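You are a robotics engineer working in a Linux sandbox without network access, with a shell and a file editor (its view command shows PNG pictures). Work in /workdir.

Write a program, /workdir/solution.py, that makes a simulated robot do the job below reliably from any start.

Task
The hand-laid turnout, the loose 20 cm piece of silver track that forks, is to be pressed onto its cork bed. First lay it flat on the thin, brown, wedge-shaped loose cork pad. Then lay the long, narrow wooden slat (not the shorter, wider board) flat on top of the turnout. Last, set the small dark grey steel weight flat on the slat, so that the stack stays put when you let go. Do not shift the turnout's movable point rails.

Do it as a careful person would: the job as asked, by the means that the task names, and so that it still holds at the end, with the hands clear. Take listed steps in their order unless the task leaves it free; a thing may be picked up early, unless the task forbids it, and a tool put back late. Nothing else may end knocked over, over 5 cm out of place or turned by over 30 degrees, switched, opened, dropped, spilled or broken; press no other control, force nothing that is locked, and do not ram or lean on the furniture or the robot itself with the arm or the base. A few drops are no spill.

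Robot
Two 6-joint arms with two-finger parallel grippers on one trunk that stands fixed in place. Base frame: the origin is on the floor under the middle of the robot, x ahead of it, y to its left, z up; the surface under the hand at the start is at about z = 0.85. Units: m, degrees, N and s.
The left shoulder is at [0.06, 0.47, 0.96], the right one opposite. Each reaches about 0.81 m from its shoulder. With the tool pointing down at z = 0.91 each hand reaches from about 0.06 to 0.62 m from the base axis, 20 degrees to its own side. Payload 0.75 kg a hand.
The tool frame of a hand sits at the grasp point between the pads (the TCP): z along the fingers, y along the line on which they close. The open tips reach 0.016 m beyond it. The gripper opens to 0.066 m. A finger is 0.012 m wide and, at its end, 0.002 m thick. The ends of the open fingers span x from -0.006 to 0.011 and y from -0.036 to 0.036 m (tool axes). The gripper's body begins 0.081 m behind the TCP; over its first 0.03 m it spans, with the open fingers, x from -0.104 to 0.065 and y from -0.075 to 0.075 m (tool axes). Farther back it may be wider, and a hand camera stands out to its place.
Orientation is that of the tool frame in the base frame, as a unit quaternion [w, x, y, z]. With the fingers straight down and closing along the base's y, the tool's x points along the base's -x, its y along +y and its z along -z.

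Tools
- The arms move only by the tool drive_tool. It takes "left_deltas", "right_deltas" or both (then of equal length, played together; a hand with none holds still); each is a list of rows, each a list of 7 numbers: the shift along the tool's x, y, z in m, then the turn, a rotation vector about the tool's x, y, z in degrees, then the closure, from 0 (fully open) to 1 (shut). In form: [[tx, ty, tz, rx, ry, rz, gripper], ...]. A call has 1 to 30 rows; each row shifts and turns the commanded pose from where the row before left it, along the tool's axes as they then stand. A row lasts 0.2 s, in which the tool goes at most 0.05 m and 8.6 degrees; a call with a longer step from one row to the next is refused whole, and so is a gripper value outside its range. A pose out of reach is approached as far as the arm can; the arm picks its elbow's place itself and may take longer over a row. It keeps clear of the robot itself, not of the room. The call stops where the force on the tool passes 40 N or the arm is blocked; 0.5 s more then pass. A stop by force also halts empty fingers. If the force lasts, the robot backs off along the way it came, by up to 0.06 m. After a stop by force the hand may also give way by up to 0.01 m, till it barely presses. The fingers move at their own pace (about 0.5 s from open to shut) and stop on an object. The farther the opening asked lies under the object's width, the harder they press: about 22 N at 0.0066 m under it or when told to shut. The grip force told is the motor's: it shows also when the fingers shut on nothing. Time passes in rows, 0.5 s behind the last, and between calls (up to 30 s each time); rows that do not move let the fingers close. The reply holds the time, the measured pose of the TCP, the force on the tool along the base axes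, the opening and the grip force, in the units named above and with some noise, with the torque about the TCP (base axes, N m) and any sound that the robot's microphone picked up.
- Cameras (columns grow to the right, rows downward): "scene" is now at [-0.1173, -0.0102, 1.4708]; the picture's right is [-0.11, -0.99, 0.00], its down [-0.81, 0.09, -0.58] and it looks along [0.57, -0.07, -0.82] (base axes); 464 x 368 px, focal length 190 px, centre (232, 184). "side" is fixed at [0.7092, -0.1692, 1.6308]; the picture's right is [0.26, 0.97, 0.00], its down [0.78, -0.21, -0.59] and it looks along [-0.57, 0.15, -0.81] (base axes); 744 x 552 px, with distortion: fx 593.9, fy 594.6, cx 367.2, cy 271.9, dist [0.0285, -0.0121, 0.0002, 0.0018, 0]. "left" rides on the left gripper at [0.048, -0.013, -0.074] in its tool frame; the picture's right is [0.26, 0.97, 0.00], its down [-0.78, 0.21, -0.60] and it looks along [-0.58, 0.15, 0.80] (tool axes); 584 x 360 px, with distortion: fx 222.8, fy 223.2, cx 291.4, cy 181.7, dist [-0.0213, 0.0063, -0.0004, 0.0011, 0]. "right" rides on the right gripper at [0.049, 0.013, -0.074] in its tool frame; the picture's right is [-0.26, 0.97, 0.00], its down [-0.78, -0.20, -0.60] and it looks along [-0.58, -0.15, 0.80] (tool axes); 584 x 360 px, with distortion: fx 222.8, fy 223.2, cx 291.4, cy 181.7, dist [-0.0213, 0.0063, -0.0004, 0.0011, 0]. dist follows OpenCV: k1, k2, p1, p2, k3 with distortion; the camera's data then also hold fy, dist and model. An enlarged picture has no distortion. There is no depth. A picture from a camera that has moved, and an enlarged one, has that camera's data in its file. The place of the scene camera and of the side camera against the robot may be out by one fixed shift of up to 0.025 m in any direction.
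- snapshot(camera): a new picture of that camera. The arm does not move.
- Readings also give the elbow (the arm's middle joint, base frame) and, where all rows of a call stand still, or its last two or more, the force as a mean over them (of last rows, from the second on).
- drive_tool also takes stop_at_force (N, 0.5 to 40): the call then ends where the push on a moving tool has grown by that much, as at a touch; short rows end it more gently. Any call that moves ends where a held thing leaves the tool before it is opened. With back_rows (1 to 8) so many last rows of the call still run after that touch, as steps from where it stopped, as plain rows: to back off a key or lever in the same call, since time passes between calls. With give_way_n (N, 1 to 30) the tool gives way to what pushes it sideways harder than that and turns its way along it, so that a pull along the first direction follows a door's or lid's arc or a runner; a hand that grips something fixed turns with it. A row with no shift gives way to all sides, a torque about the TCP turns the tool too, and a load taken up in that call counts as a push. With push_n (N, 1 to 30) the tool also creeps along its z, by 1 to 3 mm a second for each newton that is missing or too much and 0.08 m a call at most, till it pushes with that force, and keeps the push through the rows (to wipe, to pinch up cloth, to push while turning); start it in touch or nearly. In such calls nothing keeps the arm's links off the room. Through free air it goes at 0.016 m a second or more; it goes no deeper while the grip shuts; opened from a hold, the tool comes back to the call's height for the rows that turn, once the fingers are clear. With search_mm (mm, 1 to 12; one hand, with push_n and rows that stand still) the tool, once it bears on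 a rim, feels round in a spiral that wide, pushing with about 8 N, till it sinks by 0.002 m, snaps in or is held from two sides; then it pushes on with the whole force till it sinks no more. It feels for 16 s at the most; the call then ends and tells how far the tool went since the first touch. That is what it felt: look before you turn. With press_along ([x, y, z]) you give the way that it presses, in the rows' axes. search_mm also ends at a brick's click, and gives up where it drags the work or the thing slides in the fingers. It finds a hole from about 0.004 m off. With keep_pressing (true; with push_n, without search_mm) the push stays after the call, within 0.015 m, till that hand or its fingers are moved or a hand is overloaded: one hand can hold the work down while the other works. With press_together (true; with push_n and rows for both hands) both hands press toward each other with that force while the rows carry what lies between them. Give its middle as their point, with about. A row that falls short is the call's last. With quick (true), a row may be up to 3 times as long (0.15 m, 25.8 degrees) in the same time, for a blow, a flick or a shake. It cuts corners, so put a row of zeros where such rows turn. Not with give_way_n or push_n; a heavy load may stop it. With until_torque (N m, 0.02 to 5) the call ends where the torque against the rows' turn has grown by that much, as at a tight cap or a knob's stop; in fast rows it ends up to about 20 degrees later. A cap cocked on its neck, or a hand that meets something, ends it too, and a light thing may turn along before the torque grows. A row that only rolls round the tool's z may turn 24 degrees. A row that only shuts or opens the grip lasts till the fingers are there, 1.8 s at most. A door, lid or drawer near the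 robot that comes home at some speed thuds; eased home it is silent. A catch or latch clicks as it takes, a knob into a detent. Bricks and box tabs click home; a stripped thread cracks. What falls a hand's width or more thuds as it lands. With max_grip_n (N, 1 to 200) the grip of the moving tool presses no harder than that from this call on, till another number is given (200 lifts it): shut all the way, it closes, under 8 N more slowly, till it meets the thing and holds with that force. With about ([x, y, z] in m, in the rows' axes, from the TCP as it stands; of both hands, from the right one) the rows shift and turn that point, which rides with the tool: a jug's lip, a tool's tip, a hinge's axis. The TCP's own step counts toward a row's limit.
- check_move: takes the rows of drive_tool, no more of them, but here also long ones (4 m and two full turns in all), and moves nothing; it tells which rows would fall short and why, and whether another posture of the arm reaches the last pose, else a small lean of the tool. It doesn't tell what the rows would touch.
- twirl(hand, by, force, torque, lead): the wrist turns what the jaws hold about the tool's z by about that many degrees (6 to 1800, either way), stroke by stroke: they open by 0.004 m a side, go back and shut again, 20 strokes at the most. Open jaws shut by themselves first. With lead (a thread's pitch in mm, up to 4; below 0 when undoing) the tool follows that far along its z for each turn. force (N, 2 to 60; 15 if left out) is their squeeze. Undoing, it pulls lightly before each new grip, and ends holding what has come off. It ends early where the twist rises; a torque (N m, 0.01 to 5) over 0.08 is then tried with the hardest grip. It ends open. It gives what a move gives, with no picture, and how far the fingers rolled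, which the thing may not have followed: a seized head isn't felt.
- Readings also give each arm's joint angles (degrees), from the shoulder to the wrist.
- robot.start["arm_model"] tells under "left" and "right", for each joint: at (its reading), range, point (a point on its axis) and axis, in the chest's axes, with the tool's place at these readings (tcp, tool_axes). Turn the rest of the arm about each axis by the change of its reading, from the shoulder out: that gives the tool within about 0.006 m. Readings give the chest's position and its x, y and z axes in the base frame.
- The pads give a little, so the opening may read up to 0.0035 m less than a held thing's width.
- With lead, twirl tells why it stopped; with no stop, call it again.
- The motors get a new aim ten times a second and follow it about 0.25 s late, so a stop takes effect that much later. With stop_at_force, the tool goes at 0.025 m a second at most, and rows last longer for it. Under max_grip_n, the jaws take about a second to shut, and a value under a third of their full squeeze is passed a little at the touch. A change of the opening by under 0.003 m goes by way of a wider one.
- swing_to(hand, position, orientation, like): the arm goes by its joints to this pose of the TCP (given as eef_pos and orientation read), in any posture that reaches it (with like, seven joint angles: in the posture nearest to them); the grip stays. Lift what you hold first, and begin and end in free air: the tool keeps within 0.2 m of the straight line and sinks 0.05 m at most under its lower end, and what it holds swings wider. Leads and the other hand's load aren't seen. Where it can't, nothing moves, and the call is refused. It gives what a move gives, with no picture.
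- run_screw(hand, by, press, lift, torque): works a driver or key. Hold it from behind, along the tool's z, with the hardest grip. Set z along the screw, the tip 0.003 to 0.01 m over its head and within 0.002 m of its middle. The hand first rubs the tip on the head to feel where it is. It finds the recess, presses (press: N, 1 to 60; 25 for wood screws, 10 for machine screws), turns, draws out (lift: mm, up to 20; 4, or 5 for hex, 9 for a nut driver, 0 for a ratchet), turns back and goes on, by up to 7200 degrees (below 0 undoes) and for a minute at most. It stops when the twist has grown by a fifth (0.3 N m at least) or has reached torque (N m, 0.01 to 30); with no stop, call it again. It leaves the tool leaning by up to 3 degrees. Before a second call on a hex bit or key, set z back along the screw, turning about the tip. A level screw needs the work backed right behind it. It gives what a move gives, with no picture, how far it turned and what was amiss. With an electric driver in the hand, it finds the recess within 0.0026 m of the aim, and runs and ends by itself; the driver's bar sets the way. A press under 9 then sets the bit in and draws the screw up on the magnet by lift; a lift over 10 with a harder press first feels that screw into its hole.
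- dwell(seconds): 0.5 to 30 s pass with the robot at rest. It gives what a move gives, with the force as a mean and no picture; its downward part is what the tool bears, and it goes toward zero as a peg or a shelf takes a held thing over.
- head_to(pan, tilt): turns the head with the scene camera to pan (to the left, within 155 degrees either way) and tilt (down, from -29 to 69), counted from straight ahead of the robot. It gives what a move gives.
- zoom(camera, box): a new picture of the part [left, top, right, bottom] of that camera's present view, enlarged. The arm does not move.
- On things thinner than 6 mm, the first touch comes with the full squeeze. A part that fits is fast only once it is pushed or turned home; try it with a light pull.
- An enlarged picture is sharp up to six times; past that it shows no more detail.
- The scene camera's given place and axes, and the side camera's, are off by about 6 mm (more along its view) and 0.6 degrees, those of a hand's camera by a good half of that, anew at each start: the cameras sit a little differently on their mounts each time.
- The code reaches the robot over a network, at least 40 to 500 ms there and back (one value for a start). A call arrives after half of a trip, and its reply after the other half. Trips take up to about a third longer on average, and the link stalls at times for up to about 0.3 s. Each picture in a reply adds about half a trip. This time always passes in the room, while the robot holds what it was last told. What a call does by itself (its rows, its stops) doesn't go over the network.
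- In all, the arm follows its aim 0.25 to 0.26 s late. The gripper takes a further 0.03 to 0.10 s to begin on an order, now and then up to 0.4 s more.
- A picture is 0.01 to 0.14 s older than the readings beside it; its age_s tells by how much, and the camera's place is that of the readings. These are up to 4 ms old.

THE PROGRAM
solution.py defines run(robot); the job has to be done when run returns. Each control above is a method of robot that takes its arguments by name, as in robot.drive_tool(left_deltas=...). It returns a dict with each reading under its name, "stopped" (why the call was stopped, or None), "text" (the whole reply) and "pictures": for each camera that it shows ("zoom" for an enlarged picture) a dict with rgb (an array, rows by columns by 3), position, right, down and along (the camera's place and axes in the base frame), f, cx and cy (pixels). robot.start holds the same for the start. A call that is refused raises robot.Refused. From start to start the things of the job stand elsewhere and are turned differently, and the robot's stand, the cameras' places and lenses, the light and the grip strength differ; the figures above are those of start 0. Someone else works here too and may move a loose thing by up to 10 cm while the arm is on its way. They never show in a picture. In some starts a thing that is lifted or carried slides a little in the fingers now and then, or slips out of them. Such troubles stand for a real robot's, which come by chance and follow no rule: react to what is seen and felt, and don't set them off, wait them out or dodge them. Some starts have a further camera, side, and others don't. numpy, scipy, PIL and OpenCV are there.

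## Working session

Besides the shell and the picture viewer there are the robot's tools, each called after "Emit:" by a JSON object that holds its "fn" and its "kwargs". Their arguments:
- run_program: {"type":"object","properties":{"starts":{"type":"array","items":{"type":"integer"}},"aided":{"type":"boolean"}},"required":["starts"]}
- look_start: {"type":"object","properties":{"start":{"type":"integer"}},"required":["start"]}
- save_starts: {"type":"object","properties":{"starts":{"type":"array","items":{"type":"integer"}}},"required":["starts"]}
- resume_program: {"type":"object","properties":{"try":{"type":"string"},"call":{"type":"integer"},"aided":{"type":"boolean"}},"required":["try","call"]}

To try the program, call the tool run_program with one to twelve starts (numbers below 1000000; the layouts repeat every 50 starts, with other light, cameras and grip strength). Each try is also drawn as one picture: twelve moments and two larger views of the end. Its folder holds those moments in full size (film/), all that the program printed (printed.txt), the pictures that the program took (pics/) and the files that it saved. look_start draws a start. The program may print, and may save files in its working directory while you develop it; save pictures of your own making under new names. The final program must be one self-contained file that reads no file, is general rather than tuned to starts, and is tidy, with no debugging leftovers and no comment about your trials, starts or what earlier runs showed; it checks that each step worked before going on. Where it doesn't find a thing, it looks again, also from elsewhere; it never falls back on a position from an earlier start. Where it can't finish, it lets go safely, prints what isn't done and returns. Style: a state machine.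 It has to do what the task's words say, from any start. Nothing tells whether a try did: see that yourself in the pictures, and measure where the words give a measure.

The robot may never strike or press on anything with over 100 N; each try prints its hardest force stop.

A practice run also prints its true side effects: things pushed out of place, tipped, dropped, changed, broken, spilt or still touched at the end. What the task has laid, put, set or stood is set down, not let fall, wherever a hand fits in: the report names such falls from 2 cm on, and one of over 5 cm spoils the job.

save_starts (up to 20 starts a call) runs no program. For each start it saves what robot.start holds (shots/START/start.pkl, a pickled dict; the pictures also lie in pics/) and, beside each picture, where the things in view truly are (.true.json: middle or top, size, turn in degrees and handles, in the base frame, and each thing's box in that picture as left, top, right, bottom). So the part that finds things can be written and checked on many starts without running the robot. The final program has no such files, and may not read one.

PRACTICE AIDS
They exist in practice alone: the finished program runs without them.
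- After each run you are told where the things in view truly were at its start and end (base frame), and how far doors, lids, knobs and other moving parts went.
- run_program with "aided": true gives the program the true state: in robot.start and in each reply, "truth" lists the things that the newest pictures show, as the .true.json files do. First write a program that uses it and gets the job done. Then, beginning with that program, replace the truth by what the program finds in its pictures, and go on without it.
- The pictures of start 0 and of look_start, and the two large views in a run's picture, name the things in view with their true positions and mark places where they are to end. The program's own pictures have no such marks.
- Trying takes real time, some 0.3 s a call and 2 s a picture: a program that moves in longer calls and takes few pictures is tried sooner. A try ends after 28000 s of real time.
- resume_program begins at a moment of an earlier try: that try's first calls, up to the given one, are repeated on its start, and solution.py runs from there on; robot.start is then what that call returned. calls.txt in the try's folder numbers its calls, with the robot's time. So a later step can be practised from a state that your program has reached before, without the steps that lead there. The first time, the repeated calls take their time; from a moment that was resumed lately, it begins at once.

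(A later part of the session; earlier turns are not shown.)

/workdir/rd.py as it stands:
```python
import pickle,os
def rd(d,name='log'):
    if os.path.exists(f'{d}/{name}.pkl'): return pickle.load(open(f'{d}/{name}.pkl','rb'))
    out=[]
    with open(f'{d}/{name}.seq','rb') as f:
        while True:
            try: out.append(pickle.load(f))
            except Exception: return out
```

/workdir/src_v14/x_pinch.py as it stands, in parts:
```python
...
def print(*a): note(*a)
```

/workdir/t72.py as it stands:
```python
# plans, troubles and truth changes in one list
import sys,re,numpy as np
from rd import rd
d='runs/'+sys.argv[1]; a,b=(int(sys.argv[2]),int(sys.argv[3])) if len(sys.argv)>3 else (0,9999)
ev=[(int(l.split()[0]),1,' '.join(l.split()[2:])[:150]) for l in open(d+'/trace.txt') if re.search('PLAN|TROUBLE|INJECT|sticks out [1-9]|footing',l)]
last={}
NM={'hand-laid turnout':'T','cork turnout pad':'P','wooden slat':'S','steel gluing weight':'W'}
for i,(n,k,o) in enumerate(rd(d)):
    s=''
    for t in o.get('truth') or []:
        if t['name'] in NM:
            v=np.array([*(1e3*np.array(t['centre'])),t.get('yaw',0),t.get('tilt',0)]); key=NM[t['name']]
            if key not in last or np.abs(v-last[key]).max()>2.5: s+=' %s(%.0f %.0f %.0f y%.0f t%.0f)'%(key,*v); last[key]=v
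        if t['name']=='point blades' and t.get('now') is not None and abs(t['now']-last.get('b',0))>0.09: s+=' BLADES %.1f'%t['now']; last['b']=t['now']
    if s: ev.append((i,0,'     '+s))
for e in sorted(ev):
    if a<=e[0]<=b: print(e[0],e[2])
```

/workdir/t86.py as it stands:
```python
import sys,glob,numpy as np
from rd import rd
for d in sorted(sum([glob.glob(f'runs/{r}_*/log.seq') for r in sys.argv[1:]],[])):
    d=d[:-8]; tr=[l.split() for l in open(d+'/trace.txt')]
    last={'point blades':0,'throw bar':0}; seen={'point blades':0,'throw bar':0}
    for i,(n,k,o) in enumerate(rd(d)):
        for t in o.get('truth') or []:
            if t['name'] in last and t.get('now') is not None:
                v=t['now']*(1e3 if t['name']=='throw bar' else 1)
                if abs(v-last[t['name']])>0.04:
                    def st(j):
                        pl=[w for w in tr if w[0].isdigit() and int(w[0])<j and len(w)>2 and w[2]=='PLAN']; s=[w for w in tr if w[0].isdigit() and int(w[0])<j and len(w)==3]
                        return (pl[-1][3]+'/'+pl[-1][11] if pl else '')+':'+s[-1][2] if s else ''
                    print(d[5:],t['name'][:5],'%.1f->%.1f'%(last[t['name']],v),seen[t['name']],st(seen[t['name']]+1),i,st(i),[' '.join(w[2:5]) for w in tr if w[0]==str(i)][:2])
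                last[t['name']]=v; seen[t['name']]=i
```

Emit:
{"fn": "run_program", "kwargs": {"starts": [1004,1016,1024,1026,1027,1039,1023,1028,1033,1013,1007,1021], "aided": true}}

```text
start 1004: the program ran to its end; ended at 314 s after 204 calls; force stops 0; side effects: none; picture: runs/052_start1004/film.png
truly, at the start (base frame, m): hand-laid turnout middle [0.409, 0.04, 0.851], turned -90.0 degrees; cork turnout pad middle [0.336, -0.061, 0.851], turned 45.0 degrees; wooden slat middle [0.458, 0.274, 0.852], turned 98.0 degrees; steel gluing weight middle [0.438, 0.107, 0.86], turned 42.0 degrees; point blades middle [0.376, 0.048, 0.852], turned to 0.0 degrees (shut 0.0, open 1.0); throw bar middle [0.323, 0.051, 0.851], slid to 0.0 (shut 0.0, open 0.002); basswood tie board middle [0.572, -0.28, 0.851], turned -90.0 degrees; needle file middle [0.679, 0.011, 0.851], turned -55.0 degrees; scrap of sandpaper middle [0.67, 0.126, 0.852]; sanding block middle [0.585, 0.375, 0.865], turned -86.0 degrees; art brush middle [0.44, -0.435, 0.855], turned -2.0 degrees; glue spreader middle [0.66, 0.18, 0.852], turned -90.0 degrees
truly, at the end (base frame, m): hand-laid turnout middle [0.345, -0.066, 0.854], turned -38.0 degrees; cork turnout pad middle [0.336, -0.062, 0.851], turned 45.0 degrees; wooden slat middle [0.337, -0.064, 0.858], turned 49.0 degrees; steel gluing weight middle [0.337, -0.063, 0.87], turned 49.0 degrees; tie stain jar lid middle [0.44, -0.51, 0.895], turned -90.0 degrees; art brush middle [0.44, -0.435, 0.855], turned -2.0 degrees; tie stain jar middle [0.44, -0.51, 0.874], turned -90.0 degrees; teaspoon middle [0.34, -0.55, 0.857], turned -85.0 degrees; throw bar middle [0.284, -0.126, 0.854], slid to 0.0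 (shut 0.0, open 0.002); point blades middle [0.318, -0.087, 0.855], turned to 0.0 degrees (shut 0.0, open 1.0); paper cup middle [0.44, -0.64, 0.906], turned -90.0 degrees; tumbler middle [0.54, -0.55, 0.896], turned -90.0 degrees; sanding block middle [0.585, 0.375, 0.865], turned -86.0 degrees; basswood tie board middle [0.572, -0.28, 0.851], turned -90.0 degrees
truly, parts that move: point blades turns from 0 (shut) to 1 (open) degrees: 0 at the start, 0 to 0 on the way, 0 at the end; throw bar slides from 0 (shut) to 2 (open) mm: 0 at the start, 0 to 0 on the way, 0 at the end; nippers handle turns from 0 (shut) to 56 (open) degrees: -0 at the start, -0 to -0 on the way, -0 at the end
Done: turnout on the cork pad, slat on the turnout, weight on the slat.

start 1016: the program ran to its end; ended at 330 s after 234 calls; force stops 0; side effects: none; picture: runs/052_start1016/film.png
truly, at the start (base frame, m): hand-laid turnout middle [0.409, 0.04, 0.851], turned -90.0 degrees; cork turnout pad middle [0.366, -0.172, 0.851], turned 40.0 degrees; wooden slat middle [0.462, 0.261, 0.852], turned -163.0 degrees; steel gluing weight middle [0.486, 0.162, 0.86], turned -79.0 degrees; throw bar middle [0.323, 0.052, 0.851], slid to 0.0 (shut 0.0, open 0.002); point blades middle [0.376, 0.048, 0.852], turned to 0.0 degrees (shut 0.0, open 1.0); basswood tie board middle [0.572, -0.28, 0.851], turned -90.0 degrees; needle file middle [0.679, 0.012, 0.851], turned -55.0 degrees
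truly, at the end (base frame, m): hand-laid turnout middle [0.379, -0.174, 0.854], turned -43.0 degrees; cork turnout pad middle [0.366, -0.172, 0.851], turned 40.0 degrees; wooden slat middle [0.373, -0.169, 0.858], turned 43.0 degrees; steel gluing weight middle [0.374, -0.169, 0.87], turned -136.0 degrees; throw bar middle [0.312, -0.229, 0.854], slid to 0.0 (shut 0.0, open 0.002); tie stain jar lid middle [0.44, -0.51, 0.895], turned -90.0 degrees; art brush middle [0.44, -0.435, 0.855], turned -2.0 degrees; point blades middle [0.35, -0.193, 0.855], turned to 0.0 degrees (shut 0.0, open 1.0); tie stain jar middle [0.44, -0.51, 0.874], turned -90.0 degrees; teaspoon middle [0.34, -0.55, 0.857], turned -85.0 degrees; paper cup middle [0.44, -0.64, 0.906], turned -90.0 degrees; tumbler middle [0.54, -0.55, 0.896], turned -90.0 degrees; basswood tie board middle [0.572, -0.28, 0.851], turned -90.0 degrees; sanding block middle [0.585, 0.375, 0.865], turned -86.0 degrees
truly, parts that move: throw bar slides from 0 (shut) to 2 (open) mm: 0 at the start, 0 to 0 on the way, 0 at the end; point blades turns from 0 (shut) to 1 (open) degrees: 0 at the start, 0 to 0 on the way, 0 at the end; nippers handle turns from 0 (shut) to 56 (open) degrees: -0 at the start, -0 to -0 on the way, -0 at the end
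approach: the turnout is not where it was
grasp: right arm: stopped in row 6 (right hand): the held thing left the tool; the commanded pose is now the measured one
Done: turnout on the cork pad, slat on the turnout, weight on the slat.

start 1024: the program ran to its end; ended at 257 s after 177 calls; force stops 0; side effects: none; picture: runs/052_start1024/film.png
truly, at the start (base frame, m): hand-laid turnout middle [0.409, -0.01, 0.851], turned -90.0 degrees; cork turnout pad middle [0.454, -0.171, 0.851], turned -161.0 degrees; wooden slat middle [0.562, 0.112, 0.852], turned 108.0 degrees; steel gluing weight middle [0.468, 0.203, 0.86], turned 68.0 degrees; throw bar middle [0.323, 0.001, 0.851], slid to 0.0 (shut 0.0, open 0.002); point blades middle [0.376, -0.002, 0.852], turned to 0.0 degrees (shut 0.0, open 1.0); sanding block middle [0.585, 0.325, 0.865], turned -86.0 degrees; glue spreader middle [0.66, 0.13, 0.852], turned -90.0 degrees; scrap of sandpaper middle [0.67, 0.076, 0.852]; track cleaning block middle [0.665, 0.33, 0.859], turned -82.0 degrees; basswood tie board middle [0.572, -0.33, 0.851], turned -90.0 degrees; dried glue flake middle [0.676, -0.066, 0.85], turned -90.0 degrees; needle file middle [0.679, -0.039, 0.851], turned -55.0 degrees
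truly, at the end (base frame, m): hand-laid turnout middle [0.447, -0.161, 0.854], turned 116.0 degrees; cork turnout pad middle [0.453, -0.171, 0.851], turned -161.0 degrees; wooden slat middle [0.451, -0.167, 0.858], turned 23.0 degrees; steel gluing weight middle [0.452, -0.167, 0.87], turned 23.0 degrees; tie stain jar lid middle [0.44, -0.56, 0.895], turned -90.0 degrees; art brush middle [0.44, -0.485, 0.855], turned -2.0 degrees; tie stain jar middle [0.44, -0.56, 0.874], turned -90.0 degrees; teaspoon middle [0.34, -0.6, 0.857], turned -85.0 degrees; point blades middle [0.48, -0.154, 0.855], turned to 0.0 degrees (shut 0.0, open 1.0); basswood tie board middle [0.572, -0.33, 0.851], turned -90.0 degrees; sanding block middle [0.585, 0.325, 0.865], turned -86.0 degrees; paper cup middle [0.44, -0.69, 0.906], turned -90.0 degrees; tumbler middle [0.54, -0.6, 0.896], turned -90.0 degrees; pencil middle [0.565, 0.55, 0.854], turned -87.0 degrees
truly, parts that move: throw bar slides from 0 (shut) to 2 (open) mm: 0 at the start, 0 to 0 on the way, 0 at the end; point blades turns from 0 (shut) to 1 (open) degrees: 0 at the start, 0 to 0 on the way, 0 at the end; nippers handle turns from 0 (shut) to 56 (open) degrees: -0 at the start, -0 to -0 on the way, -0 at the end
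Done: turnout on the cork pad, slat on the turnout, weight on the slat.

start 1026: the program ran to its end; ended at 243 s after 157 calls; force stops 0; side effects: none; picture: runs/052_start1026/film.png
truly, at the start (base frame, m): hand-laid turnout middle [0.409, -0.06, 0.851], turned -90.0 degrees; cork turnout pad middle [0.414, -0.167, 0.851], turned -21.0 degrees; wooden slat middle [0.497, 0.058, 0.852], turned -71.0 degrees; steel gluing weight middle [0.362, 0.106, 0.86], turned 58.0 degrees; throw bar middle [0.323, -0.048, 0.851], slid to 0.0 (shut 0.0, open 0.002); point blades middle [0.376, -0.052, 0.852], turned to 0.0 degrees (shut 0.0, open 1.0); sanding block middle [0.585, 0.275, 0.865], turned -86.0 degrees; tie stub middle [0.635, 0.074, 0.851], turned -40.0 degrees; glue spreader middle [0.66, 0.08, 0.852], turned -90.0 degrees; basswood tie board middle [0.572, -0.38, 0.851], turned -90.0 degrees; track cleaning block middle [0.665, 0.28, 0.859], turned -82.0 degrees; scrap of sandpaper middle [0.67, 0.026, 0.852]; needle file middle [0.679, -0.088, 0.851], turned -55.0 degrees; spool of solder middle [0.648, 0.38, 0.866], turned -90.0 degrees
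truly, at the end (base frame, m): hand-laid turnout middle [0.411, -0.176, 0.854], turned -104.0 degrees; cork turnout pad middle [0.414, -0.167, 0.851], turned -21.0 degrees; wooden slat middle [0.411, -0.169, 0.858], turned 163.0 degrees; steel gluing weight middle [0.411, -0.17, 0.87], turned -17.0 degrees; throw bar middle [0.331, -0.144, 0.854], slid to -0.0 (shut 0.0, open 0.002); point blades middle [0.381, -0.16, 0.855], turned to -0.0 degrees (shut 0.0, open 1.0); art brush middle [0.44, -0.535, 0.855], turned -2.0 degrees; tie stain jar lid middle [0.44, -0.61, 0.895], turned -90.0 degrees; tie stain jar middle [0.44, -0.61, 0.874], turned -90.0 degrees; basswood tie board middle [0.572, -0.38, 0.851], turned -90.0 degrees; teaspoon middle [0.34, -0.65, 0.857], turned -85.0 degrees; sanding block middle [0.585, 0.275, 0.865], turned -86.0 degrees; pencil middle [0.565, 0.5, 0.854], turned -87.0 degrees
truly, parts that move: throw bar slides from 0 (shut) to 2 (open) mm: 0 at the start, 0 to 0 on the way, -0 at the end; point blades turns from 0 (shut) to 1 (open) degrees: 0 at the start, 0 to 0 on the way, -0 at the end; nippers handle turns from 0 (shut) to 56 (open) degrees: -0 at the start, -0 to -0 on the way, -0 at the end
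Done: turnout on the cork pad, slat on the turnout, weight on the slat.

start 1027: the program ran to its end; ended at 263 s after 167 calls; force stops 0; side effects: none; picture: runs/052_start1027/film.png
truly, at the start (base frame, m): hand-laid turnout middle [0.409, -0.06, 0.851], turned -90.0 degrees; cork turnout pad middle [0.323, -0.267, 0.851], turned 81.0 degrees; wooden slat middle [0.462, 0.09, 0.852], turned 140.0 degrees; steel gluing weight middle [0.313, 0.125, 0.86], turned 97.0 degrees; throw bar middle [0.323, -0.049, 0.851], slid to 0.0 (shut 0.0, open 0.002); point blades middle [0.376, -0.052, 0.852], turned to 0.0 degrees (shut 0.0, open 1.0); sanding block middle [0.585, 0.275, 0.865], turned -86.0 degrees; basswood tie board middle [0.572, -0.38, 0.851], turned -90.0 degrees; glue spreader middle [0.66, 0.08, 0.852], turned -90.0 degrees
truly, at the end (base frame, m): hand-laid turnout middle [0.334, -0.267, 0.854], turned -2.0 degrees; cork turnout pad middle [0.323, -0.267, 0.851], turned 81.0 degrees; wooden slat middle [0.328, -0.268, 0.858], turned 85.0 degrees; steel gluing weight middle [0.329, -0.269, 0.87], turned 85.0 degrees; throw bar middle [0.32, -0.352, 0.854], slid to 0.0 (shut 0.0, open 0.002); point blades middle [0.325, -0.3, 0.855], turned to 0.0 degrees (shut 0.0, open 1.0); art brush middle [0.44, -0.535, 0.855], turned -2.0 degrees; tie stain jar lid middle [0.44, -0.61, 0.895], turned -90.0 degrees; tie stain jar middle [0.44, -0.61, 0.874], turned -90.0 degrees; basswood tie board middle [0.572, -0.38, 0.851], turned -90.0 degrees; teaspoon middle [0.34, -0.65, 0.857], turned -85.0 degrees; sanding block middle [0.585, 0.275, 0.865], turned -86.0 degrees; pencil middle [0.565, 0.5, 0.854], turned -87.0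 degrees
truly, parts that move: throw bar slides from 0 (shut) to 2 (open) mm: 0 at the start, 0 to 0 on the way, 0 at the end; point blades turns from 0 (shut) to 1 (open) degrees: 0 at the start, 0 to 0 on the way, 0 at the end; nippers handle turns from 0 (shut) to 56 (open) degrees: -0 at the start, -0 to -0 on the way, -0 at the end
Done: turnout on the cork pad, slat on the turnout, weight on the slat.

start 1039: the program ran to its end; ended at 221 s after 153 calls; force stops 0; side effects: none; picture: runs/052_start1039/film.png
truly, at the start (base frame, m): hand-laid turnout middle [0.409, -0.06, 0.851], turned -90.0 degrees; cork turnout pad middle [0.452, -0.28, 0.851], turned -57.0 degrees; wooden slat middle [0.479, 0.061, 0.852], turned -2.0 degrees; steel gluing weight middle [0.343, 0.039, 0.86], turned 87.0 degrees; throw bar middle [0.323, -0.049, 0.851], slid to 0.0 (shut 0.0, open 0.002); point blades middle [0.376, -0.052, 0.852], turned to 0.0 degrees (shut 0.0, open 1.0); sanding block middle [0.585, 0.275, 0.865], turned -86.0 degrees; glue spreader middle [0.66, 0.08, 0.852], turned -90.0 degrees; scrap of sandpaper middle [0.67, 0.026, 0.852]; needle file middle [0.679, -0.089, 0.851], turned -55.0 degrees; track cleaning block middle [0.665, 0.28, 0.859], turned -82.0 degrees; basswood tie board middle [0.572, -0.38, 0.851], turned -90.0 degrees
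truly, at the end (base frame, m): hand-laid turnout middle [0.441, -0.286, 0.854], turned -139.0 degrees; cork turnout pad middle [0.452, -0.28, 0.851], turned -57.0 degrees; wooden slat middle [0.445, -0.282, 0.858], turned -53.0 degrees; steel gluing weight middle [0.445, -0.281, 0.87], turned 126.0 degrees; point blades middle [0.426, -0.255, 0.855], turned to 0.0 degrees (shut 0.0, open 1.0); throw bar middle [0.394, -0.213, 0.854], slid to 0.0 (shut 0.0, open 0.002); art brush middle [0.44, -0.535, 0.855], turned -2.0 degrees; tie stain jar lid middle [0.44, -0.61, 0.895], turned -90.0 degrees; tie stain jar middle [0.44, -0.61, 0.874], turned -90.0 degrees; basswood tie board middle [0.572, -0.38, 0.851], turned -90.0 degrees; teaspoon middle [0.34, -0.65, 0.857], turned -85.0 degrees; sanding block middle [0.585, 0.275, 0.865], turned -86.0 degrees; pencil middle [0.565, 0.5, 0.854], turned -87.0 degrees
truly, parts that move: throw bar slides from 0 (shut) to 2 (open) mm: 0 at the start, 0 to 0 on the way, 0 at the end; point blades turns from 0 (shut) to 1 (open) degrees: 0 at the start, 0 to 0 on the way, 0 at the end; nippers handle turns from 0 (shut) to 56 (open) degrees: -0 at the start, -0 to -0 on the way, -0 at the end
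transport: right arm: stopped in row 12 (right hand): the held thing left the tool; the commanded pose is now the measured one
Done: turnout on the cork pad, slat on the turnout, weight on the slat.

start 1023: the program ran to its end; ended at 242 s after 168 calls; force stops 0; side effects: none; picture: runs/052_start1023/film.png
truly, at the start (base frame, m): hand-laid turnout middle [0.359, -0.01, 0.851], turned -90.0 degrees; cork turnout pad middle [0.429, -0.158, 0.851], turned -157.0 degrees; wooden slat middle [0.519, 0.098, 0.852], turned -98.0 degrees; steel gluing weight middle [0.37, 0.111, 0.86], turned 91.0 degrees; point blades middle [0.326, -0.002, 0.852], turned to 0.0 degrees (shut 0.0, open 1.0); throw bar middle [0.273, 0.001, 0.851], slid to 0.0 (shut 0.0, open 0.002); basswood tie board middle [0.522, -0.33, 0.851], turned -90.0 degrees; dried glue flake middle [0.626, -0.066, 0.85], turned -90.0 degrees; needle file middle [0.629, -0.039, 0.851], turned -55.0 degrees; tie stub middle [0.585, 0.124, 0.851], turned -40.0 degrees; scrap of sandpaper middle [0.62, 0.076, 0.852]; sanding block middle [0.535, 0.325, 0.865], turned -86.0 degrees; glue spreader middle [0.61, 0.13, 0.852], turned -90.0 degrees; art brush middle [0.39, -0.485, 0.855], turned -2.0 degrees; white styrene chip middle [0.712, -0.003, 0.851], turned -90.0 degrees; black plastic chip middle [0.727, -0.048, 0.851], turned -90.0 degrees
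truly, at the end (base frame, m): hand-laid turnout middle [0.423, -0.15, 0.854], turned 120.0 degrees; cork turnout pad middle [0.429, -0.158, 0.851], turned -157.0 degrees; wooden slat middle [0.427, -0.155, 0.858], turned -153.0 degrees; steel gluing weight middle [0.428, -0.155, 0.87], turned 27.0 degrees; tie stain jar lid middle [0.39, -0.56, 0.895], turned -90.0 degrees; art brush middle [0.39, -0.485, 0.855], turned -2.0 degrees; tie stain jar middle [0.39, -0.56, 0.874], turned -90.0 degrees; teaspoon middle [0.29, -0.6, 0.857], turned -85.0 degrees; basswood tie board middle [0.522, -0.33, 0.851], turned -90.0 degrees; sanding block middle [0.535, 0.325, 0.865], turned -86.0 degrees; point blades middle [0.456, -0.14, 0.855], turned to 0.0 degrees (shut 0.0, open 1.0); tumbler middle [0.49, -0.6, 0.896], turned -90.0 degrees; paper cup middle [0.39, -0.69, 0.906], turned -90.0 degrees; pencil middle [0.515, 0.55, 0.854], turned -87.0 degrees; spool of solder middle [0.598, 0.43, 0.866], turned -90.0 degrees; track cleaning block middle [0.615, 0.33, 0.859], turned -82.0 degrees
truly, parts that move: point blades turns from 0 (shut) to 1 (open) degrees: 0 at the start, 0 to 0 on the way, 0 at the end; throw bar slides from 0 (shut) to 2 (open) mm: 0 at the start, 0 to 0 on the way, 0 at the end; nippers handle turns from 0 (shut) to 56 (open) degrees: -0 at the start, -0 to -0 on the way, -0 at the end
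Done: turnout on the cork pad, slat on the turnout, weight on the slat.

start 1028: the program ran to its end; ended at 251 s after 188 calls; force stops 0; side effects: none; picture: runs/052_start1028/film.png
truly, at the start (base frame, m): hand-laid turnout middle [0.359, -0.01, 0.851], turned -90.0 degrees; cork turnout pad middle [0.413, -0.151, 0.851], turned 157.0 degrees; wooden slat middle [0.51, 0.086, 0.852], turned -81.0 degrees; steel gluing weight middle [0.294, 0.045, 0.86], turned 25.0 degrees; point blades middle [0.326, -0.002, 0.852], turned to 0.0 degrees (shut 0.0, open 1.0); throw bar middle [0.273, 0.001, 0.851], slid to 0.0 (shut 0.0, open 0.002); tie stub middle [0.585, 0.124, 0.851], turned -40.0 degrees; sanding block middle [0.535, 0.325, 0.865], turned -86.0 degrees; glue spreader middle [0.61, 0.13, 0.852], turned -90.0 degrees; scrap of sandpaper middle [0.62, 0.076, 0.852]; basswood tie board middle [0.522, -0.33, 0.851], turned -90.0 degrees; needle file middle [0.629, -0.039, 0.851], turned -55.0 degrees; track cleaning block middle [0.615, 0.33, 0.859], turned -82.0 degrees; art brush middle [0.39, -0.485, 0.855], turned -2.0 degrees; nippers handle middle [0.724, 0.17, 0.857], turned to -0.0 degrees (shut 0.0, open 56.0); yellow foam shim middle [0.721, 0.009, 0.851], turned -90.0 degrees
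truly, at the end (base frame, m): hand-laid turnout middle [0.414, -0.142, 0.854], turned 74.0 degrees; cork turnout pad middle [0.413, -0.151, 0.851], turned 157.0 degrees; wooden slat middle [0.413, -0.152, 0.858], turned -19.0 degrees; steel gluing weight middle [0.413, -0.154, 0.87], turned -18.0 degrees; tie stain jar lid middle [0.39, -0.56, 0.895], turned -90.0 degrees; art brush middle [0.39, -0.485, 0.855], turned -2.0 degrees; tie stain jar middle [0.39, -0.56, 0.874], turned -90.0 degrees; teaspoon middle [0.29, -0.6, 0.857], turned -85.0 degrees; basswood tie board middle [0.522, -0.33, 0.851], turned -90.0 degrees; sanding block middle [0.535, 0.325, 0.865], turned -86.0 degrees; point blades middle [0.444, -0.159, 0.855], turned to 0.0 degrees (shut 0.0, open 1.0); throw bar middle [0.494, -0.176, 0.854], slid to 0.0 (shut 0.0, open 0.002); tumbler middle [0.49, -0.6, 0.896], turned -90.0 degrees; pencil middle [0.515, 0.55, 0.854], turned -87.0 degrees; paper cup middle [0.39, -0.69, 0.906], turned -90.0 degrees; spool of solder middle [0.598, 0.43, 0.866], turned -90.0 degrees
truly, parts that move: point blades turns from 0 (shut) to 1 (open) degrees: 0 at the start, 0 to 0 on the way, 0 at the end; throw bar slides from 0 (shut) to 2 (open) mm: 0 at the start, 0 to 0 on the way, 0 at the end; nippers handle turns from 0 (shut) to 56 (open) degrees: -0 at the start, -0 to -0 on the way, -0 at the end
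Done: turnout on the cork pad, slat on the turnout, weight on the slat.

start 1033: the program ran to its end; ended at 214 s after 145 calls; force stops 0; side effects: none; picture: runs/052_start1033/film.png
truly, at the start (base frame, m): hand-laid turnout middle [0.359, -0.01, 0.851], turned -90.0 degrees; cork turnout pad middle [0.405, -0.22, 0.851], turned -25.0 degrees; wooden slat middle [0.498, 0.169, 0.852], turned -73.0 degrees; steel gluing weight middle [0.255, 0.061, 0.86], turned -75.0 degrees; point blades middle [0.326, -0.002, 0.852], turned to 0.0 degrees (shut 0.0, open 1.0); basswood tie board middle [0.522, -0.33, 0.851], turned -90.0 degrees; sanding block middle [0.535, 0.325, 0.865], turned -86.0 degrees; dried glue flake middle [0.626, -0.066, 0.85], turned -90.0 degrees; needle file middle [0.629, -0.039, 0.851], turned -55.0 degrees; glue spreader middle [0.61, 0.13, 0.852], turned -90.0 degrees; scrap of sandpaper middle [0.62, 0.076, 0.852]; art brush middle [0.39, -0.485, 0.855], turned -2.0 degrees; track cleaning block middle [0.615, 0.33, 0.859], turned -82.0 degrees; tie stain jar lid middle [0.39, -0.56, 0.895], turned -90.0 degrees; spool of solder middle [0.598, 0.43, 0.866], turned -90.0 degrees; tie stain jar middle [0.39, -0.56, 0.874], turned -90.0 degrees
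truly, at the end (base frame, m): hand-laid turnout middle [0.402, -0.231, 0.854], turned -107.0 degrees; cork turnout pad middle [0.405, -0.22, 0.851], turned -25.0 degrees; wooden slat middle [0.402, -0.225, 0.858], turned 159.0 degrees; steel gluing weight middle [0.403, -0.226, 0.87], turned 159.0 degrees; tie stain jar lid middle [0.39, -0.56, 0.895], turned -90.0 degrees; art brush middle [0.39, -0.485, 0.855], turned -2.0 degrees; throw bar middle [0.324, -0.195, 0.854], slid to 0.0 (shut 0.0, open 0.002); point blades middle [0.373, -0.214, 0.855], turned to 0.0 degrees (shut 0.0, open 1.0); tie stain jar middle [0.39, -0.56, 0.874], turned -90.0 degrees; teaspoon middle [0.29, -0.6, 0.857], turned -85.0 degrees; basswood tie board middle [0.522, -0.33, 0.851], turned -90.0 degrees; sanding block middle [0.535, 0.325, 0.865], turned -86.0 degrees; tumbler middle [0.49, -0.6, 0.896], turned -90.0 degrees; paper cup middle [0.39, -0.69, 0.906], turned -90.0 degrees; pencil middle [0.515, 0.55, 0.854], turned -87.0 degrees; offcut of ties middle [0.565, 0.51, 0.851], turned -75.0 degrees
truly, parts that move: point blades turns from 0 (shut) to 1 (open) degrees: 0 at the start, 0 to 0 on the way, 0 at the end; throw bar slides from 0 (shut) to 2 (open) mm: 0 at the start, 0 to 0 on the way, 0 at the end; nippers handle turns from 0 (shut) to 56 (open) degrees: -0 at the start, -0 to -0 on the way, -0 at the end
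Done: turnout on the cork pad, slat on the turnout, weight on the slat.

start 1013: the program ran to its end; ended at 229 s after 155 calls; force stops 0; side effects: none; picture: runs/052_start1013/film.png
truly, at the start (base frame, m): hand-laid turnout middle [0.359, -0.01, 0.851], turned -90.0 degrees; cork turnout pad middle [0.371, -0.11, 0.851], turned 36.0 degrees; wooden slat middle [0.504, 0.13, 0.852], turned 124.0 degrees; steel gluing weight middle [0.369, 0.118, 0.86], turned 108.0 degrees; throw bar middle [0.273, 0.002, 0.851], slid to 0.0 (shut 0.0, open 0.002); point blades middle [0.326, -0.002, 0.852], turned to 0.0 degrees (shut 0.0, open 1.0); tie stub middle [0.585, 0.124, 0.851], turned -40.0 degrees; sanding block middle [0.535, 0.325, 0.865], turned -86.0 degrees; basswood tie board middle [0.522, -0.33, 0.851], turned -90.0 degrees; dried glue flake middle [0.626, -0.066, 0.85], turned -90.0 degrees; needle file middle [0.629, -0.038, 0.851], turned -55.0 degrees; glue spreader middle [0.61, 0.13, 0.852], turned -90.0 degrees; scrap of sandpaper middle [0.62, 0.076, 0.852]
truly, at the end (base frame, m): hand-laid turnout middle [0.377, -0.119, 0.854], turned -48.0 degrees; cork turnout pad middle [0.371, -0.111, 0.851], turned 36.0 degrees; wooden slat middle [0.373, -0.113, 0.858], turned 39.0 degrees; steel gluing weight middle [0.373, -0.113, 0.87], turned 39.0 degrees; tie stain jar lid middle [0.39, -0.56, 0.895], turned -90.0 degrees; art brush middle [0.39, -0.485, 0.855], turned -2.0 degrees; throw bar middle [0.306, -0.168, 0.854], slid to 0.0001 (shut 0.0, open 0.002); tie stain jar middle [0.39, -0.56, 0.874], turned -90.0 degrees; point blades middle [0.347, -0.135, 0.855], turned to 0.1 degrees (shut 0.0, open 1.0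); teaspoon middle [0.29, -0.6, 0.857], turned -85.0 degrees; basswood tie board middle [0.522, -0.33, 0.851], turned -90.0 degrees; sanding block middle [0.535, 0.325, 0.865], turned -86.0 degrees; tumbler middle [0.49, -0.6, 0.896], turned -90.0 degrees; paper cup middle [0.39, -0.69, 0.906], turned -90.0 degrees; pencil middle [0.515, 0.55, 0.854], turned -87.0 degrees; offcut of ties middle [0.565, 0.51, 0.851], turned -75.0 degrees
truly, parts that move: throw bar slides from 0 (shut) to 2 (open) mm: 0 at the start, 0 to 0.1 on the way, 0.1 at the end; point blades turns from 0 (shut) to 1 (open) degrees: 0 at the start, 0 to 0.1 on the way, 0.1 at the end; nippers handle turns from 0 (shut) to 56 (open) degrees: -0 at the start, -0 to -0 on the way, -0 at the end
Done: turnout on the cork pad, slat on the turnout, weight on the slat.

start 1007: the program ran to its end; ended at 329 s after 232 calls; force stops 0; side effects: none; picture: runs/052_start1007/film.png
truly, at the start (base frame, m): hand-laid turnout middle [0.359, -0.01, 0.851], turned -90.0 degrees; cork turnout pad middle [0.315, -0.157, 0.851], turned -140.0 degrees; wooden slat middle [0.398, 0.222, 0.852], turned 5.0 degrees; steel gluing weight middle [0.493, 0.05, 0.86], turned -14.0 degrees; point blades middle [0.326, -0.002, 0.852], turned to 0.0 degrees (shut 0.0, open 1.0); throw bar middle [0.273, 0.001, 0.851], slid to 0.0 (shut 0.0, open 0.002); sanding block middle [0.535, 0.325, 0.865], turned -86.0 degrees; tie stub middle [0.585, 0.124, 0.851], turned -40.0 degrees; glue spreader middle [0.61, 0.13, 0.852], turned -90.0 degrees; track cleaning block middle [0.615, 0.33, 0.859], turned -82.0 degrees; basswood tie board middle [0.522, -0.33, 0.851], turned -90.0 degrees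; scrap of sandpaper middle [0.62, 0.076, 0.852]; dried glue flake middle [0.626, -0.066, 0.85], turned -90.0 degrees; needle file middle [0.629, -0.039, 0.851], turned -55.0 degrees; spool of solder middle [0.598, 0.43, 0.866], turned -90.0 degrees; nippers handle middle [0.724, 0.17, 0.857], turned to -0.0 degrees (shut 0.0, open 56.0)
truly, at the end (base frame, m): hand-laid turnout middle [0.306, -0.151, 0.854], turned 138.0 degrees; cork turnout pad middle [0.315, -0.157, 0.851], turned -140.0 degrees; wooden slat middle [0.312, -0.155, 0.858], turned -136.0 degrees; steel gluing weight middle [0.312, -0.154, 0.87], turned -136.0 degrees; tie stain jar lid middle [0.39, -0.56, 0.895], turned -90.0 degrees; art brush middle [0.39, -0.485, 0.855], turned -2.0 degrees; tie stain jar middle [0.39, -0.56, 0.874], turned -90.0 degrees; point blades middle [0.334, -0.132, 0.855], turned to 0.0 degrees (shut 0.0, open 1.0); teaspoon middle [0.29, -0.6, 0.857], turned -85.0 degrees; basswood tie board middle [0.522, -0.33, 0.851], turned -90.0 degrees; sanding block middle [0.535, 0.325, 0.865], turned -86.0 degrees; throw bar middle [0.372, -0.095, 0.854], slid to 0.0 (shut 0.0, open 0.002); tumbler middle [0.49, -0.6, 0.896], turned -90.0 degrees; pencil middle [0.515, 0.55, 0.854], turned -87.0 degrees; paper cup middle [0.39, -0.69, 0.906], turned -90.0 degrees; spool of solder middle [0.598, 0.43, 0.866], turned -90.0 degrees
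truly, parts that move: point blades turns from 0 (shut) to 1 (open) degrees: 0 at the start, 0 to 0 on the way, 0 at the end; throw bar slides from 0 (shut) to 2 (open) mm: 0 at the start, 0 to 0 on the way, 0 at the end; nippers handle turns from 0 (shut) to 56 (open) degrees: -0 at the start, -0 to -0 on the way, -0 at the end
transport: right arm: stopped in row 19 (right hand): the held thing left the tool; the commanded pose is now the measured one
transport: left arm: stopped in row 13 (left hand): the held thing left the tool; the commanded pose is now the measured one
grasp: left arm: stopped in row 6 (left hand): the held thing left the tool; the commanded pose is now the measured one
Done: turnout on the cork pad, slat on the turnout, weight on the slat.

start 1021: the program ran to its end; ended at 199 s after 138 calls; force stops 0; side effects: none; picture: runs/052_start1021/film.png
truly, at the start (base frame, m): hand-laid turnout middle [0.359, 0.04, 0.851], turned -90.0 degrees; cork turnout pad middle [0.314, -0.045, 0.851], turned -148.0 degrees; wooden slat middle [0.489, 0.163, 0.852], turned -149.0 degrees; steel gluing weight middle [0.282, 0.136, 0.86], turned -75.0 degrees; point blades middle [0.326, 0.048, 0.852], turned to 0.0 degrees (shut 0.0, open 1.0); throw bar middle [0.273, 0.051, 0.851], slid to 0.0 (shut 0.0, open 0.002); tie stub middle [0.585, 0.174, 0.851], turned -40.0 degrees; basswood tie board middle [0.522, -0.28, 0.851], turned -90.0 degrees; sanding block middle [0.535, 0.375, 0.865], turned -86.0 degrees; needle file middle [0.629, 0.011, 0.851], turned -55.0 degrees; glue spreader middle [0.61, 0.18, 0.852], turned -90.0 degrees; scrap of sandpaper middle [0.62, 0.126, 0.852]
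truly, at the end (base frame, m): hand-laid turnout middle [0.305, -0.036, 0.854], turned 130.0 degrees; cork turnout pad middle [0.314, -0.045, 0.851], turned -148.0 degrees; wooden slat middle [0.315, -0.037, 0.858], turned -144.0 degrees; steel gluing weight middle [0.317, -0.038, 0.87], turned -144.0 degrees; tie stain jar lid middle [0.39, -0.51, 0.895], turned -90.0 degrees; art brush middle [0.39, -0.435, 0.855], turned -2.0 degrees; tie stain jar middle [0.39, -0.51, 0.874], turned -90.0 degrees; teaspoon middle [0.29, -0.55, 0.857], turned -85.0 degrees; paper cup middle [0.39, -0.64, 0.906], turned -90.0 degrees; sanding block middle [0.535, 0.375, 0.865], turned -86.0 degrees; tumbler middle [0.49, -0.55, 0.896], turned -90.0 degrees; basswood tie board middle [0.522, -0.28, 0.851], turned -90.0 degrees; sponge middle [0.59, -0.48, 0.866]; pencil middle [0.515, 0.6, 0.854], turned -87.0 degrees; track cleaning block middle [0.615, 0.38, 0.859], turned -82.0 degrees; spool of solder middle [0.598, 0.48, 0.866], turned -90.0 degrees
truly, parts that move: point blades turns from 0 (shut) to 1 (open) degrees: 0 at the start, 0 to 0.1 on the way, 0.1 at the end; throw bar slides from 0 (shut) to 2 (open) mm: 0 at the start, 0 to 0.1 on the way, 0.1 at the end; nippers handle turns from 0 (shut) to 56 (open) degrees: -0 at the start, -0 to -0 on the way, -0 at the end
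transport: left arm: stopped in row 12 (left hand): the held thing left the tool; the commanded pose is now the measured one
transport: left arm: stopped in row 12 (left hand): the held thing left the tool; the commanded pose is now the measured one
Done: turnout on the cork pad, slat on the turnout, weight on the slat.
```

```bash
cd /workdir && cp final_v14.py solution.py; python3 sm.py 052 | cut -c1-130; python3 t86.py 052; for s in 1013 1021; do echo == $s; awk '/PLAN slat/{exit} {print}' runs/052_start$s/trace.txt | grep -E "rub|pinch|squeeze|down|grasped" | cut -c1-100; done
```

```text
052_start1004 calls 205 carries 6 T(3 1.6 0 z854) S(-4 0.1 0 z858) W(1 0.7 0 z870) padmove 1 blades 0.0/0.0 |  | regfail 0 
052_start1007 calls 233 carries 8 T(2 0.5 1 z854) S(-1 -0.2 -1 z858) W(-1 -0.7 0 z870) padmove 0 blades 0.0/0.0 | 84 right arm: st
052_start1013 calls 156 carries 5 T(-0 1.1 -1 z854) S(1 -0.1 0 z858) W(0 0.0 0 z870) padmove 1 blades 0.1/0.1 |  | regfail 0 
052_start1016 calls 235 carries 8 T(8 0.6 0 z854) S(-1 0.5 -1 z858) W(1 -0.7 1 z870) padmove 0 blades 0.0/0.0 | 41 the turnout is 
052_start1021 calls 139 carries 5 T(2 -1.5 1 z854) S(-7 -0.4 -1 z858) W(-1 2.0 0 z870) padmove 0 blades 0.1/0.1 | 24 left arm: sto
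052_start1023 calls 169 carries 5 T(2 1.2 0 z854) S(-1 -1.0 0 z858) W(-1 0.5 0 z870) padmove 0 blades 0.0/0.0 |  | regfail 0 
052_start1024 calls 178 carries 5 T(2 -0.5 0 z854) S(-1 -0.2 0 z858) W(1 -0.4 0 z870) padmove 1 blades 0.0/0.0 |  | regfail 0 
052_start1026 calls 158 carries 5 T(-0 1.6 0 z854) S(-2 -0.6 0 z858) W(-0 1.0 0 z870) padmove 0 blades -0.0/0.0 |  | regfail 0 
052_start1027 calls 168 carries 5 T(1 0.1 0 z854) S(-1 -1.4 0 z858) W(-1 -1.1 0 z870) padmove 0 blades 0.0/0.0 |  | regfail 0 
052_start1028 calls 189 carries 6 T(2 2.2 0 z854) S(-2 2.5 0 z858) W(1 -1.9 1 z870) padmove 0 blades 0.0/0.0 |  | regfail 0 
052_start1033 calls 146 carries 4 T(1 -0.3 1 z854) S(-2 -1.6 -1 z858) W(-1 0.6 0 z870) padmove 0 blades 0.0/0.0 |  | regfail 0 
052_start1039 calls 154 carries 5 T(-2 -1.4 1 z854) S(-1 -1.6 -1 z858) W(-1 0.6 -1 z870) padmove 0 blades 0.0/0.0 | 116 right arm:
052_start1013 point 0.0->0.1 150 weight/seat:let_go 151 weight/seat:let_go []
052_start1013 throw 0.0->0.1 150 weight/seat:let_go 151 weight/seat:let_go []
052_start1021 point 0.0->0.1 133 weight/seat:let_go 134 weight/seat:let_go []
052_start1021 throw 0.0->0.1 133 weight/seat:let_go 134 weight/seat:let_go []
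== 1013
 14  25.2    down 5.9 [ 1.4  -1.18  3.82] [-0.18 -0.04 -0.18]
 15  26.5    down 1.9 [ 1.11 -0.78  2.02] [-0.07 -0.16 -0.07]
 16  27.9    rub 0.1 -0.2
 17  29.1    down -0.1 [-0.68  0.13  0.02] [ 0.16  0.07 -0.19]
 18  30.0    rub 0.3 -0.3
 19  31.1    down -1.1 [-0.47  1.03  0.22] [ 0.28 -0.05 -0.19]
 20  32.2    rub 2.6 0.7
 21  35.0    pinch 7 18.9 5.2
 22  35.9    squeeze 18.1 33.3
 22  35.9    grasped [-0.58  0.43 -0.08] [ 0.28 -0.05 -0.19]
 30  48.2 set_down
 31  49.5    down 4.6 [-0.35 -0.15  4.05] [-0.05 -0.    0.18]
 32  50.6    down 2.5 [-0.75 -0.54  3.25] [-0.1   0.1   0.18]
 33  51.7    down 1.5 [-0.55 -0.44  0.95] [-0.14  0.21  0.18]
 34  52.8    down -0.0 [ 0.05 -0.34  0.35] [-0.1   0.1   0.18]
== 1021
 14  24.5    down 6.3 [ 0.79 -0.16  5.87] [-0.08 -0.26  0.19]
 15  25.7    down 3.8 [0.5  0.14 3.48] [-0.08 -0.26  0.2 ]
 16  26.8    down 2.2 [0.9  1.12 0.79] [ 0.27 -0.04  0.2 ]
 17  27.6    rub 0.0 0.1
 18  28.6    down -0.3 [1.01 1.03 0.77] [ 0.15 -0.27  0.09]
 19  30.0    rub 2.1 0.4
 20  31.6    pinch 7 19.1 7.6
 21  32.7    squeeze 18.4 28.6
 21  32.7    grasped [0.5  0.32 0.59] [ 0.15 -0.04  0.09]
 35  54.9    down 5.9 [-0.29  0.45  4.83] [ 0.08 -0.03 -0.38]
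 36  56.1    down 2.8 [-0.18  0.15  3.03] [-0.06 -0.12 -0.37]
 37  57.1    down 1.8 [-0.39 -0.07  0.75] [ 0.25  0.16 -0.38]
 38  58.5    rub 0.1 0.1
 39  59.5    down -0.3 [ 0.21 -1.07  0.84] [ 0.08 -0.04 -0.37]
 40  60.6    rub 4.8 1.5
 41  63.4    pinch 7 19.7 4.4
 42  65.0    squeeze 18.3 29.5
 42  65.0    grasped [ 0.81 -0.87  0.93] [ 0.05 -0.15 -0.37]
 50  76.8 set_down
 51  78.0    down 3.7 [-1.16  0.32  0.08] [0.37 0.13 0.18]
```

```bash
cd /workdir && cat > t87.py <<'E'
import sys,glob,numpy as np
from rd import rd
NM={'turnout':'hand-laid turnout','slat':'wooden slat','weight':'steel gluing weight'}
for d in sorted(sum([glob.glob(f'runs/{r}_*/log.seq') for r in sys.argv[1:]],[])):
    d=d[:-8]; tr=[l.split() for l in open(d+'/trace.txt') if l.split()[0].isdigit()]; L=rd(d); out=''
    def T(i,n):
        return next((t for t in L[i][2].get('truth') or [] if t['name']==n),None)
    for w in tr:
        if len(w)>2 and w[2]=='PLAN': plan=w
        if len(w)>2 and w[2]=='landed' and plan[11]=='seat':
            i=int(w[0]); a,b=T(i,NM[plan[3]]),T(i+1,NM[plan[3]]); est=float(' '.join(w[3:]).split(']')[0].split()[-1])
            bl=[(T(j,'point blades') or {}).get('now') for j in (i,i+1)]
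            if a and b: out+=' | %s p%s est%.1f z%d foot%d t%d%s'%(plan[3][0],plan[10],est,round(1e3*(a['centre'][2]-b['centre'][2])),round(1e3*(a['foot_top_z'][0]-b['foot_top_z'][0])),(a.get('tilt',0)+45)%90-45,' BL%s'%bl if bl[0]!=bl[1] else '')
    print(d[5:].replace('start',''),out)
E
python3 t87.py 041 043 047 052
```

```text
041_46 
041_47 
041_7 
043_146  | t p0 est-0.9 z1 foot0 t0 | s p8 est1.4 z0 foot0 t0 | s p8 est3.0 z3 foot2 t0 | w p8 est0.3 z2 foot2 t0
043_46  | t p0 est-0.5 z1 foot0 t0 | s p16 est0.6 z1 foot0 t0 | s p8 est2.9 z3 foot3 t0 | w p16 est2.3 z3 foot3 t0
043_47  | t p0 est1.7 z1 foot-1 t-1 | s p0 est3.1 z3 foot3 t0 | w p0 est1.6 z3 foot3 t0
043_96  | t p0 est0.3 z2 foot0 t0 | s p16 est3.4 z4 foot3 t1 | w p8 est0.8 z2 foot2 t0
043_97  | t p0 est1.5 z1 foot-1 t-1 | s p0 est3.6 z2 foot1 t0 | w p0 est2.0 z3 foot2 t0
047_49  | t p0 est1.6 z1 foot-1 t-1 | s p0 est1.6 z2 foot1 t0 | w p8 est1.8 z2 foot2 t0
047_930  | t p0 est1.6 z1 foot-1 t-1 | s p8 est1.6 z2 foot1 t0 | w p8 est2.4 z4 foot4 t0
047_946  | t p0 est-0.6 z1 foot0 t0 | s p8 est0.9 z1 foot-1 t1 | w p8 est1.2 z2 foot2 t0
052_1004  | t p0 est0.7 z1 foot-1 t0 | s p16 est3.6 z4 foot3 t1 | w p8 est1.7 z2 foot2 t0
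052_1007  | t p0 est1.6 z1 foot-1 t-1 | s p0 est2.3 z2 foot2 t0 | w p0 est1.1 z2 foot2 t0
052_1013  | t p0 est1.5 z1 foot-1 t-1 | s p0 est2.6 z3 foot2 t0 | w p0 est2.1 z3 foot3 t0 BL[0.0, 0.1]
052_1016  | t p0 est1.8 z1 foot-1 t-1 | s p8 est3.4 z3 foot3 t0 | w p0 est2.6 z3 foot3 t0
052_1021  | t p0 est1.2 z1 foot-1 t-1 | s p-8 est3.1 z0 foot0 t0 | w p0 est0.6 z0 foot0 t1 BL[0.0, 0.1]
052_1023  | t p0 est1.4 z1 foot-1 t-1 | s p0 est2.9 z4 foot3 t0 | w p0 est1.7 z1 foot1 t0
052_1024  | t p0 est0.5 z1 foot0 t0 | s p0 est2.7 z3 foot3 t0 | w p0 est2.4 z2 foot2 t0
052_1026  | t p0 est1.9 z1 foot-1 t-1 | s p0 est3.2 z3 foot2 t0 | w p0 est2.7 z4 foot3 t1
052_1027  | t p0 est1.5 z2 foot-1 t-1 | s p0 est2.7 z3 foot3 t0 | w p0 est2.3 z3 foot3 t0
052_1028  | t p0 est1.6 z1 foot-1 t-1 | s p0 est3.1 z3 foot3 t0 | w p8 est2.2 z2 foot2 t1 | w p0 est2.1 z2 foot2 t0
052_1033  | t p0 est0.2 z0 foot0 t0 | s p0 est3.4 z3 foot3 t0 | w p8 est1.6 z2 foot2 t0
052_1039  | t p0 est0.9 z1 foot0 t-1 | s p8 est2.2 z3 foot2 t0 | w p0 est2.3 z3 foot3 t0
```

```bash
cd /workdir && cat > solution.py <<'E'
def run(robot):
    def show(tag,o):
        T={t['name']:t for t in o.get('truth') or []}
        w=T.get('steel gluing weight',{})
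        print(tag,round(o['t'],1),o['right_gripper_width'],o['right_grasp_force'],w.get('centre'),w.get('foot_top_z'),w.get('tilt'),T.get('point blades',{}).get('now'),o['stopped'])
    show('start',robot.start)
    for n in (4,2,1.4,1):
        show(n,robot.drive_tool(right_deltas=[[0]*6+[1]],max_grip_n=n))
    show('open',robot.drive_tool(right_deltas=[[0]*6+[1-0.037/0.066]],max_grip_n=200))
E
```

```text
(no output)
```

Emit:
{"fn": "resume_program", "kwargs": {"try": "052_start1013", "call": 150, "aided": true}}

```text
start 1013: the program ran to its end; ended at 228 s after 5 calls; force stops 0; side effects: none; picture: runs/053_start1013/film.png
truly, at the start (base frame, m): hand-laid turnout middle [0.359, -0.01, 0.851], turned -90.0 degrees; cork turnout pad middle [0.371, -0.11, 0.851], turned 36.0 degrees; wooden slat middle [0.504, 0.13, 0.852], turned 124.0 degrees; steel gluing weight middle [0.369, 0.118, 0.86], turned 108.0 degrees; throw bar middle [0.273, 0.002, 0.851], slid to 0.0 (shut 0.0, open 0.002); point blades middle [0.326, -0.002, 0.852], turned to 0.0 degrees (shut 0.0, open 1.0); tie stub middle [0.585, 0.124, 0.851], turned -40.0 degrees; sanding block middle [0.535, 0.325, 0.865], turned -86.0 degrees; basswood tie board middle [0.522, -0.33, 0.851], turned -90.0 degrees; dried glue flake middle [0.626, -0.066, 0.85], turned -90.0 degrees; needle file middle [0.629, -0.038, 0.851], turned -55.0 degrees; glue spreader middle [0.61, 0.13, 0.852], turned -90.0 degrees; scrap of sandpaper middle [0.62, 0.076, 0.852]
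truly, at the end (base frame, m): hand-laid turnout middle [0.377, -0.119, 0.854], turned -48.0 degrees; cork turnout pad middle [0.371, -0.111, 0.851], turned 36.0 degrees; wooden slat middle [0.373, -0.113, 0.858], turned 39.0 degrees; steel gluing weight middle [0.373, -0.113, 0.87], turned 39.0 degrees; point blades middle [0.347, -0.135, 0.855], turned to 0.0 degrees (shut 0.0, open 1.0); throw bar middle [0.306, -0.168, 0.854], slid to 0.0 (shut 0.0, open 0.002); dried glue flake middle [0.626, -0.066, 0.85], turned -90.0 degrees; needle file middle [0.629, -0.038, 0.851], turned -55.0 degrees; basswood tie board middle [0.522, -0.33, 0.851], turned -90.0 degrees; scrap of sandpaper middle [0.62, 0.076, 0.852]; tie stub middle [0.585, 0.124, 0.851], turned -40.0 degrees; glue spreader middle [0.61, 0.13, 0.852], turned -90.0 degrees; black plastic chip middle [0.727, -0.048, 0.851], turned -90.0 degrees; yellow foam shim middle [0.721, 0.009, 0.851], turned -90.0 degrees; sanding block middle [0.535, 0.325, 0.865], turned -86.0 degrees; art brush middle [0.39, -0.485, 0.855], turned -2.0 degrees
truly, parts that move: throw bar slides from 0 (shut) to 2 (open) mm: 0 at the start, 0 to 0 on the way, 0 at the end; point blades turns from 0 (shut) to 1 (open) degrees: 0 at the start, 0 to 0 on the way, 0 at the end; nippers handle turns from 0 (shut) to 56 (open) degrees: -0 at the start, -0 to -0 on the way, -0 at the end
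start 222.8 0.0244 31.4 [0.373, -0.113, 0.873] [0.863, 0.883] 0 0.0 None
4 224.2 0.025 4.8 [0.373, -0.113, 0.872] [0.862, 0.882] 0 0.0 None
2 225.2 0.025 3.5 [0.373, -0.113, 0.872] [0.862, 0.882] 0 0.0 None
1.4 226.1 0.025 2.6 [0.373, -0.113, 0.872] [0.862, 0.882] 0 0.0 None
1 227.0 0.025 3.8 [0.373, -0.113, 0.871] [0.861, 0.882] 0 0.0 None
open 228.1 0.037 0.0 [0.373, -0.113, 0.87] [0.86, 0.88] 0 0.0 None
```

```bash
cd /workdir && sed -i 's/for n in (4,2,1.4,1):/for n in (1,1,1,1,1,1):/' solution.py; grep landed runs/052_start1026/trace.txt runs/052_start1021/trace.txt | cut -c1-60; python3 t72.py 052_start1021 60 140 | cut -c1-120
```

```text
runs/052_start1026/trace.txt: 32  53.0    landed [-0.48  1.2
runs/052_start1026/trace.txt: 61  96.9    landed [ 0.63 -0.5
runs/052_start1026/trace.txt: 92 147.1    landed [-0.45 -0.2
runs/052_start1026/trace.txt:120 188.6    landed [-0.06 -1.2
runs/052_start1026/trace.txt:152 237.3    landed [-0.25 -0.6
runs/052_start1021/trace.txt: 51  78.0    landed [-1.13  0.3
runs/052_start1021/trace.txt: 78 115.6    landed [0.67 0.61 
runs/052_start1021/trace.txt:133 192.8    landed [ 0.25 -0.9
61 footing [0. 0. 0.] [0. 0.]
70       S(489 163 875 y-149 t0)
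72       S(265 -13 880 y-143 t0)
74       S(313 -37 879 y-143 t0)
75       S(314 -36 864 y-143 t1)
77       S(315 -37 860 y-144 t0)
83 PLAN weight left offset 0.0 flip 180 pitch 8 seat [ 0.32 -0.04 0.86] 36 cost 7.7
88 footing [0. 0. 0.] [0. 0.]
101       W(280 136 882 y-75 t1)
103       W(306 23 860 y-139 t0)
103 TROUBLE left arm: stopped in row 12 (left hand): the held thing left the tool; the commanded pose is now the measure
108 PLAN weight right offset 0.0 flip 0 pitch 0 seat [ 0.32 -0.04 0.86] 36 cost 0.3
113 footing [ 0. 0. -0.] [0. 0.]
123       W(305 25 867 y-138 t1)
125       W(267 -12 876 y-143 t1)
127       W(317 -38 887 y-143 t1)
128       W(318 -38 882 y-143 t1)
131       W(316 -37 878 y-143 t0)
133       W(317 -38 870 y-144 t1)
134       BLADES 0.1
```

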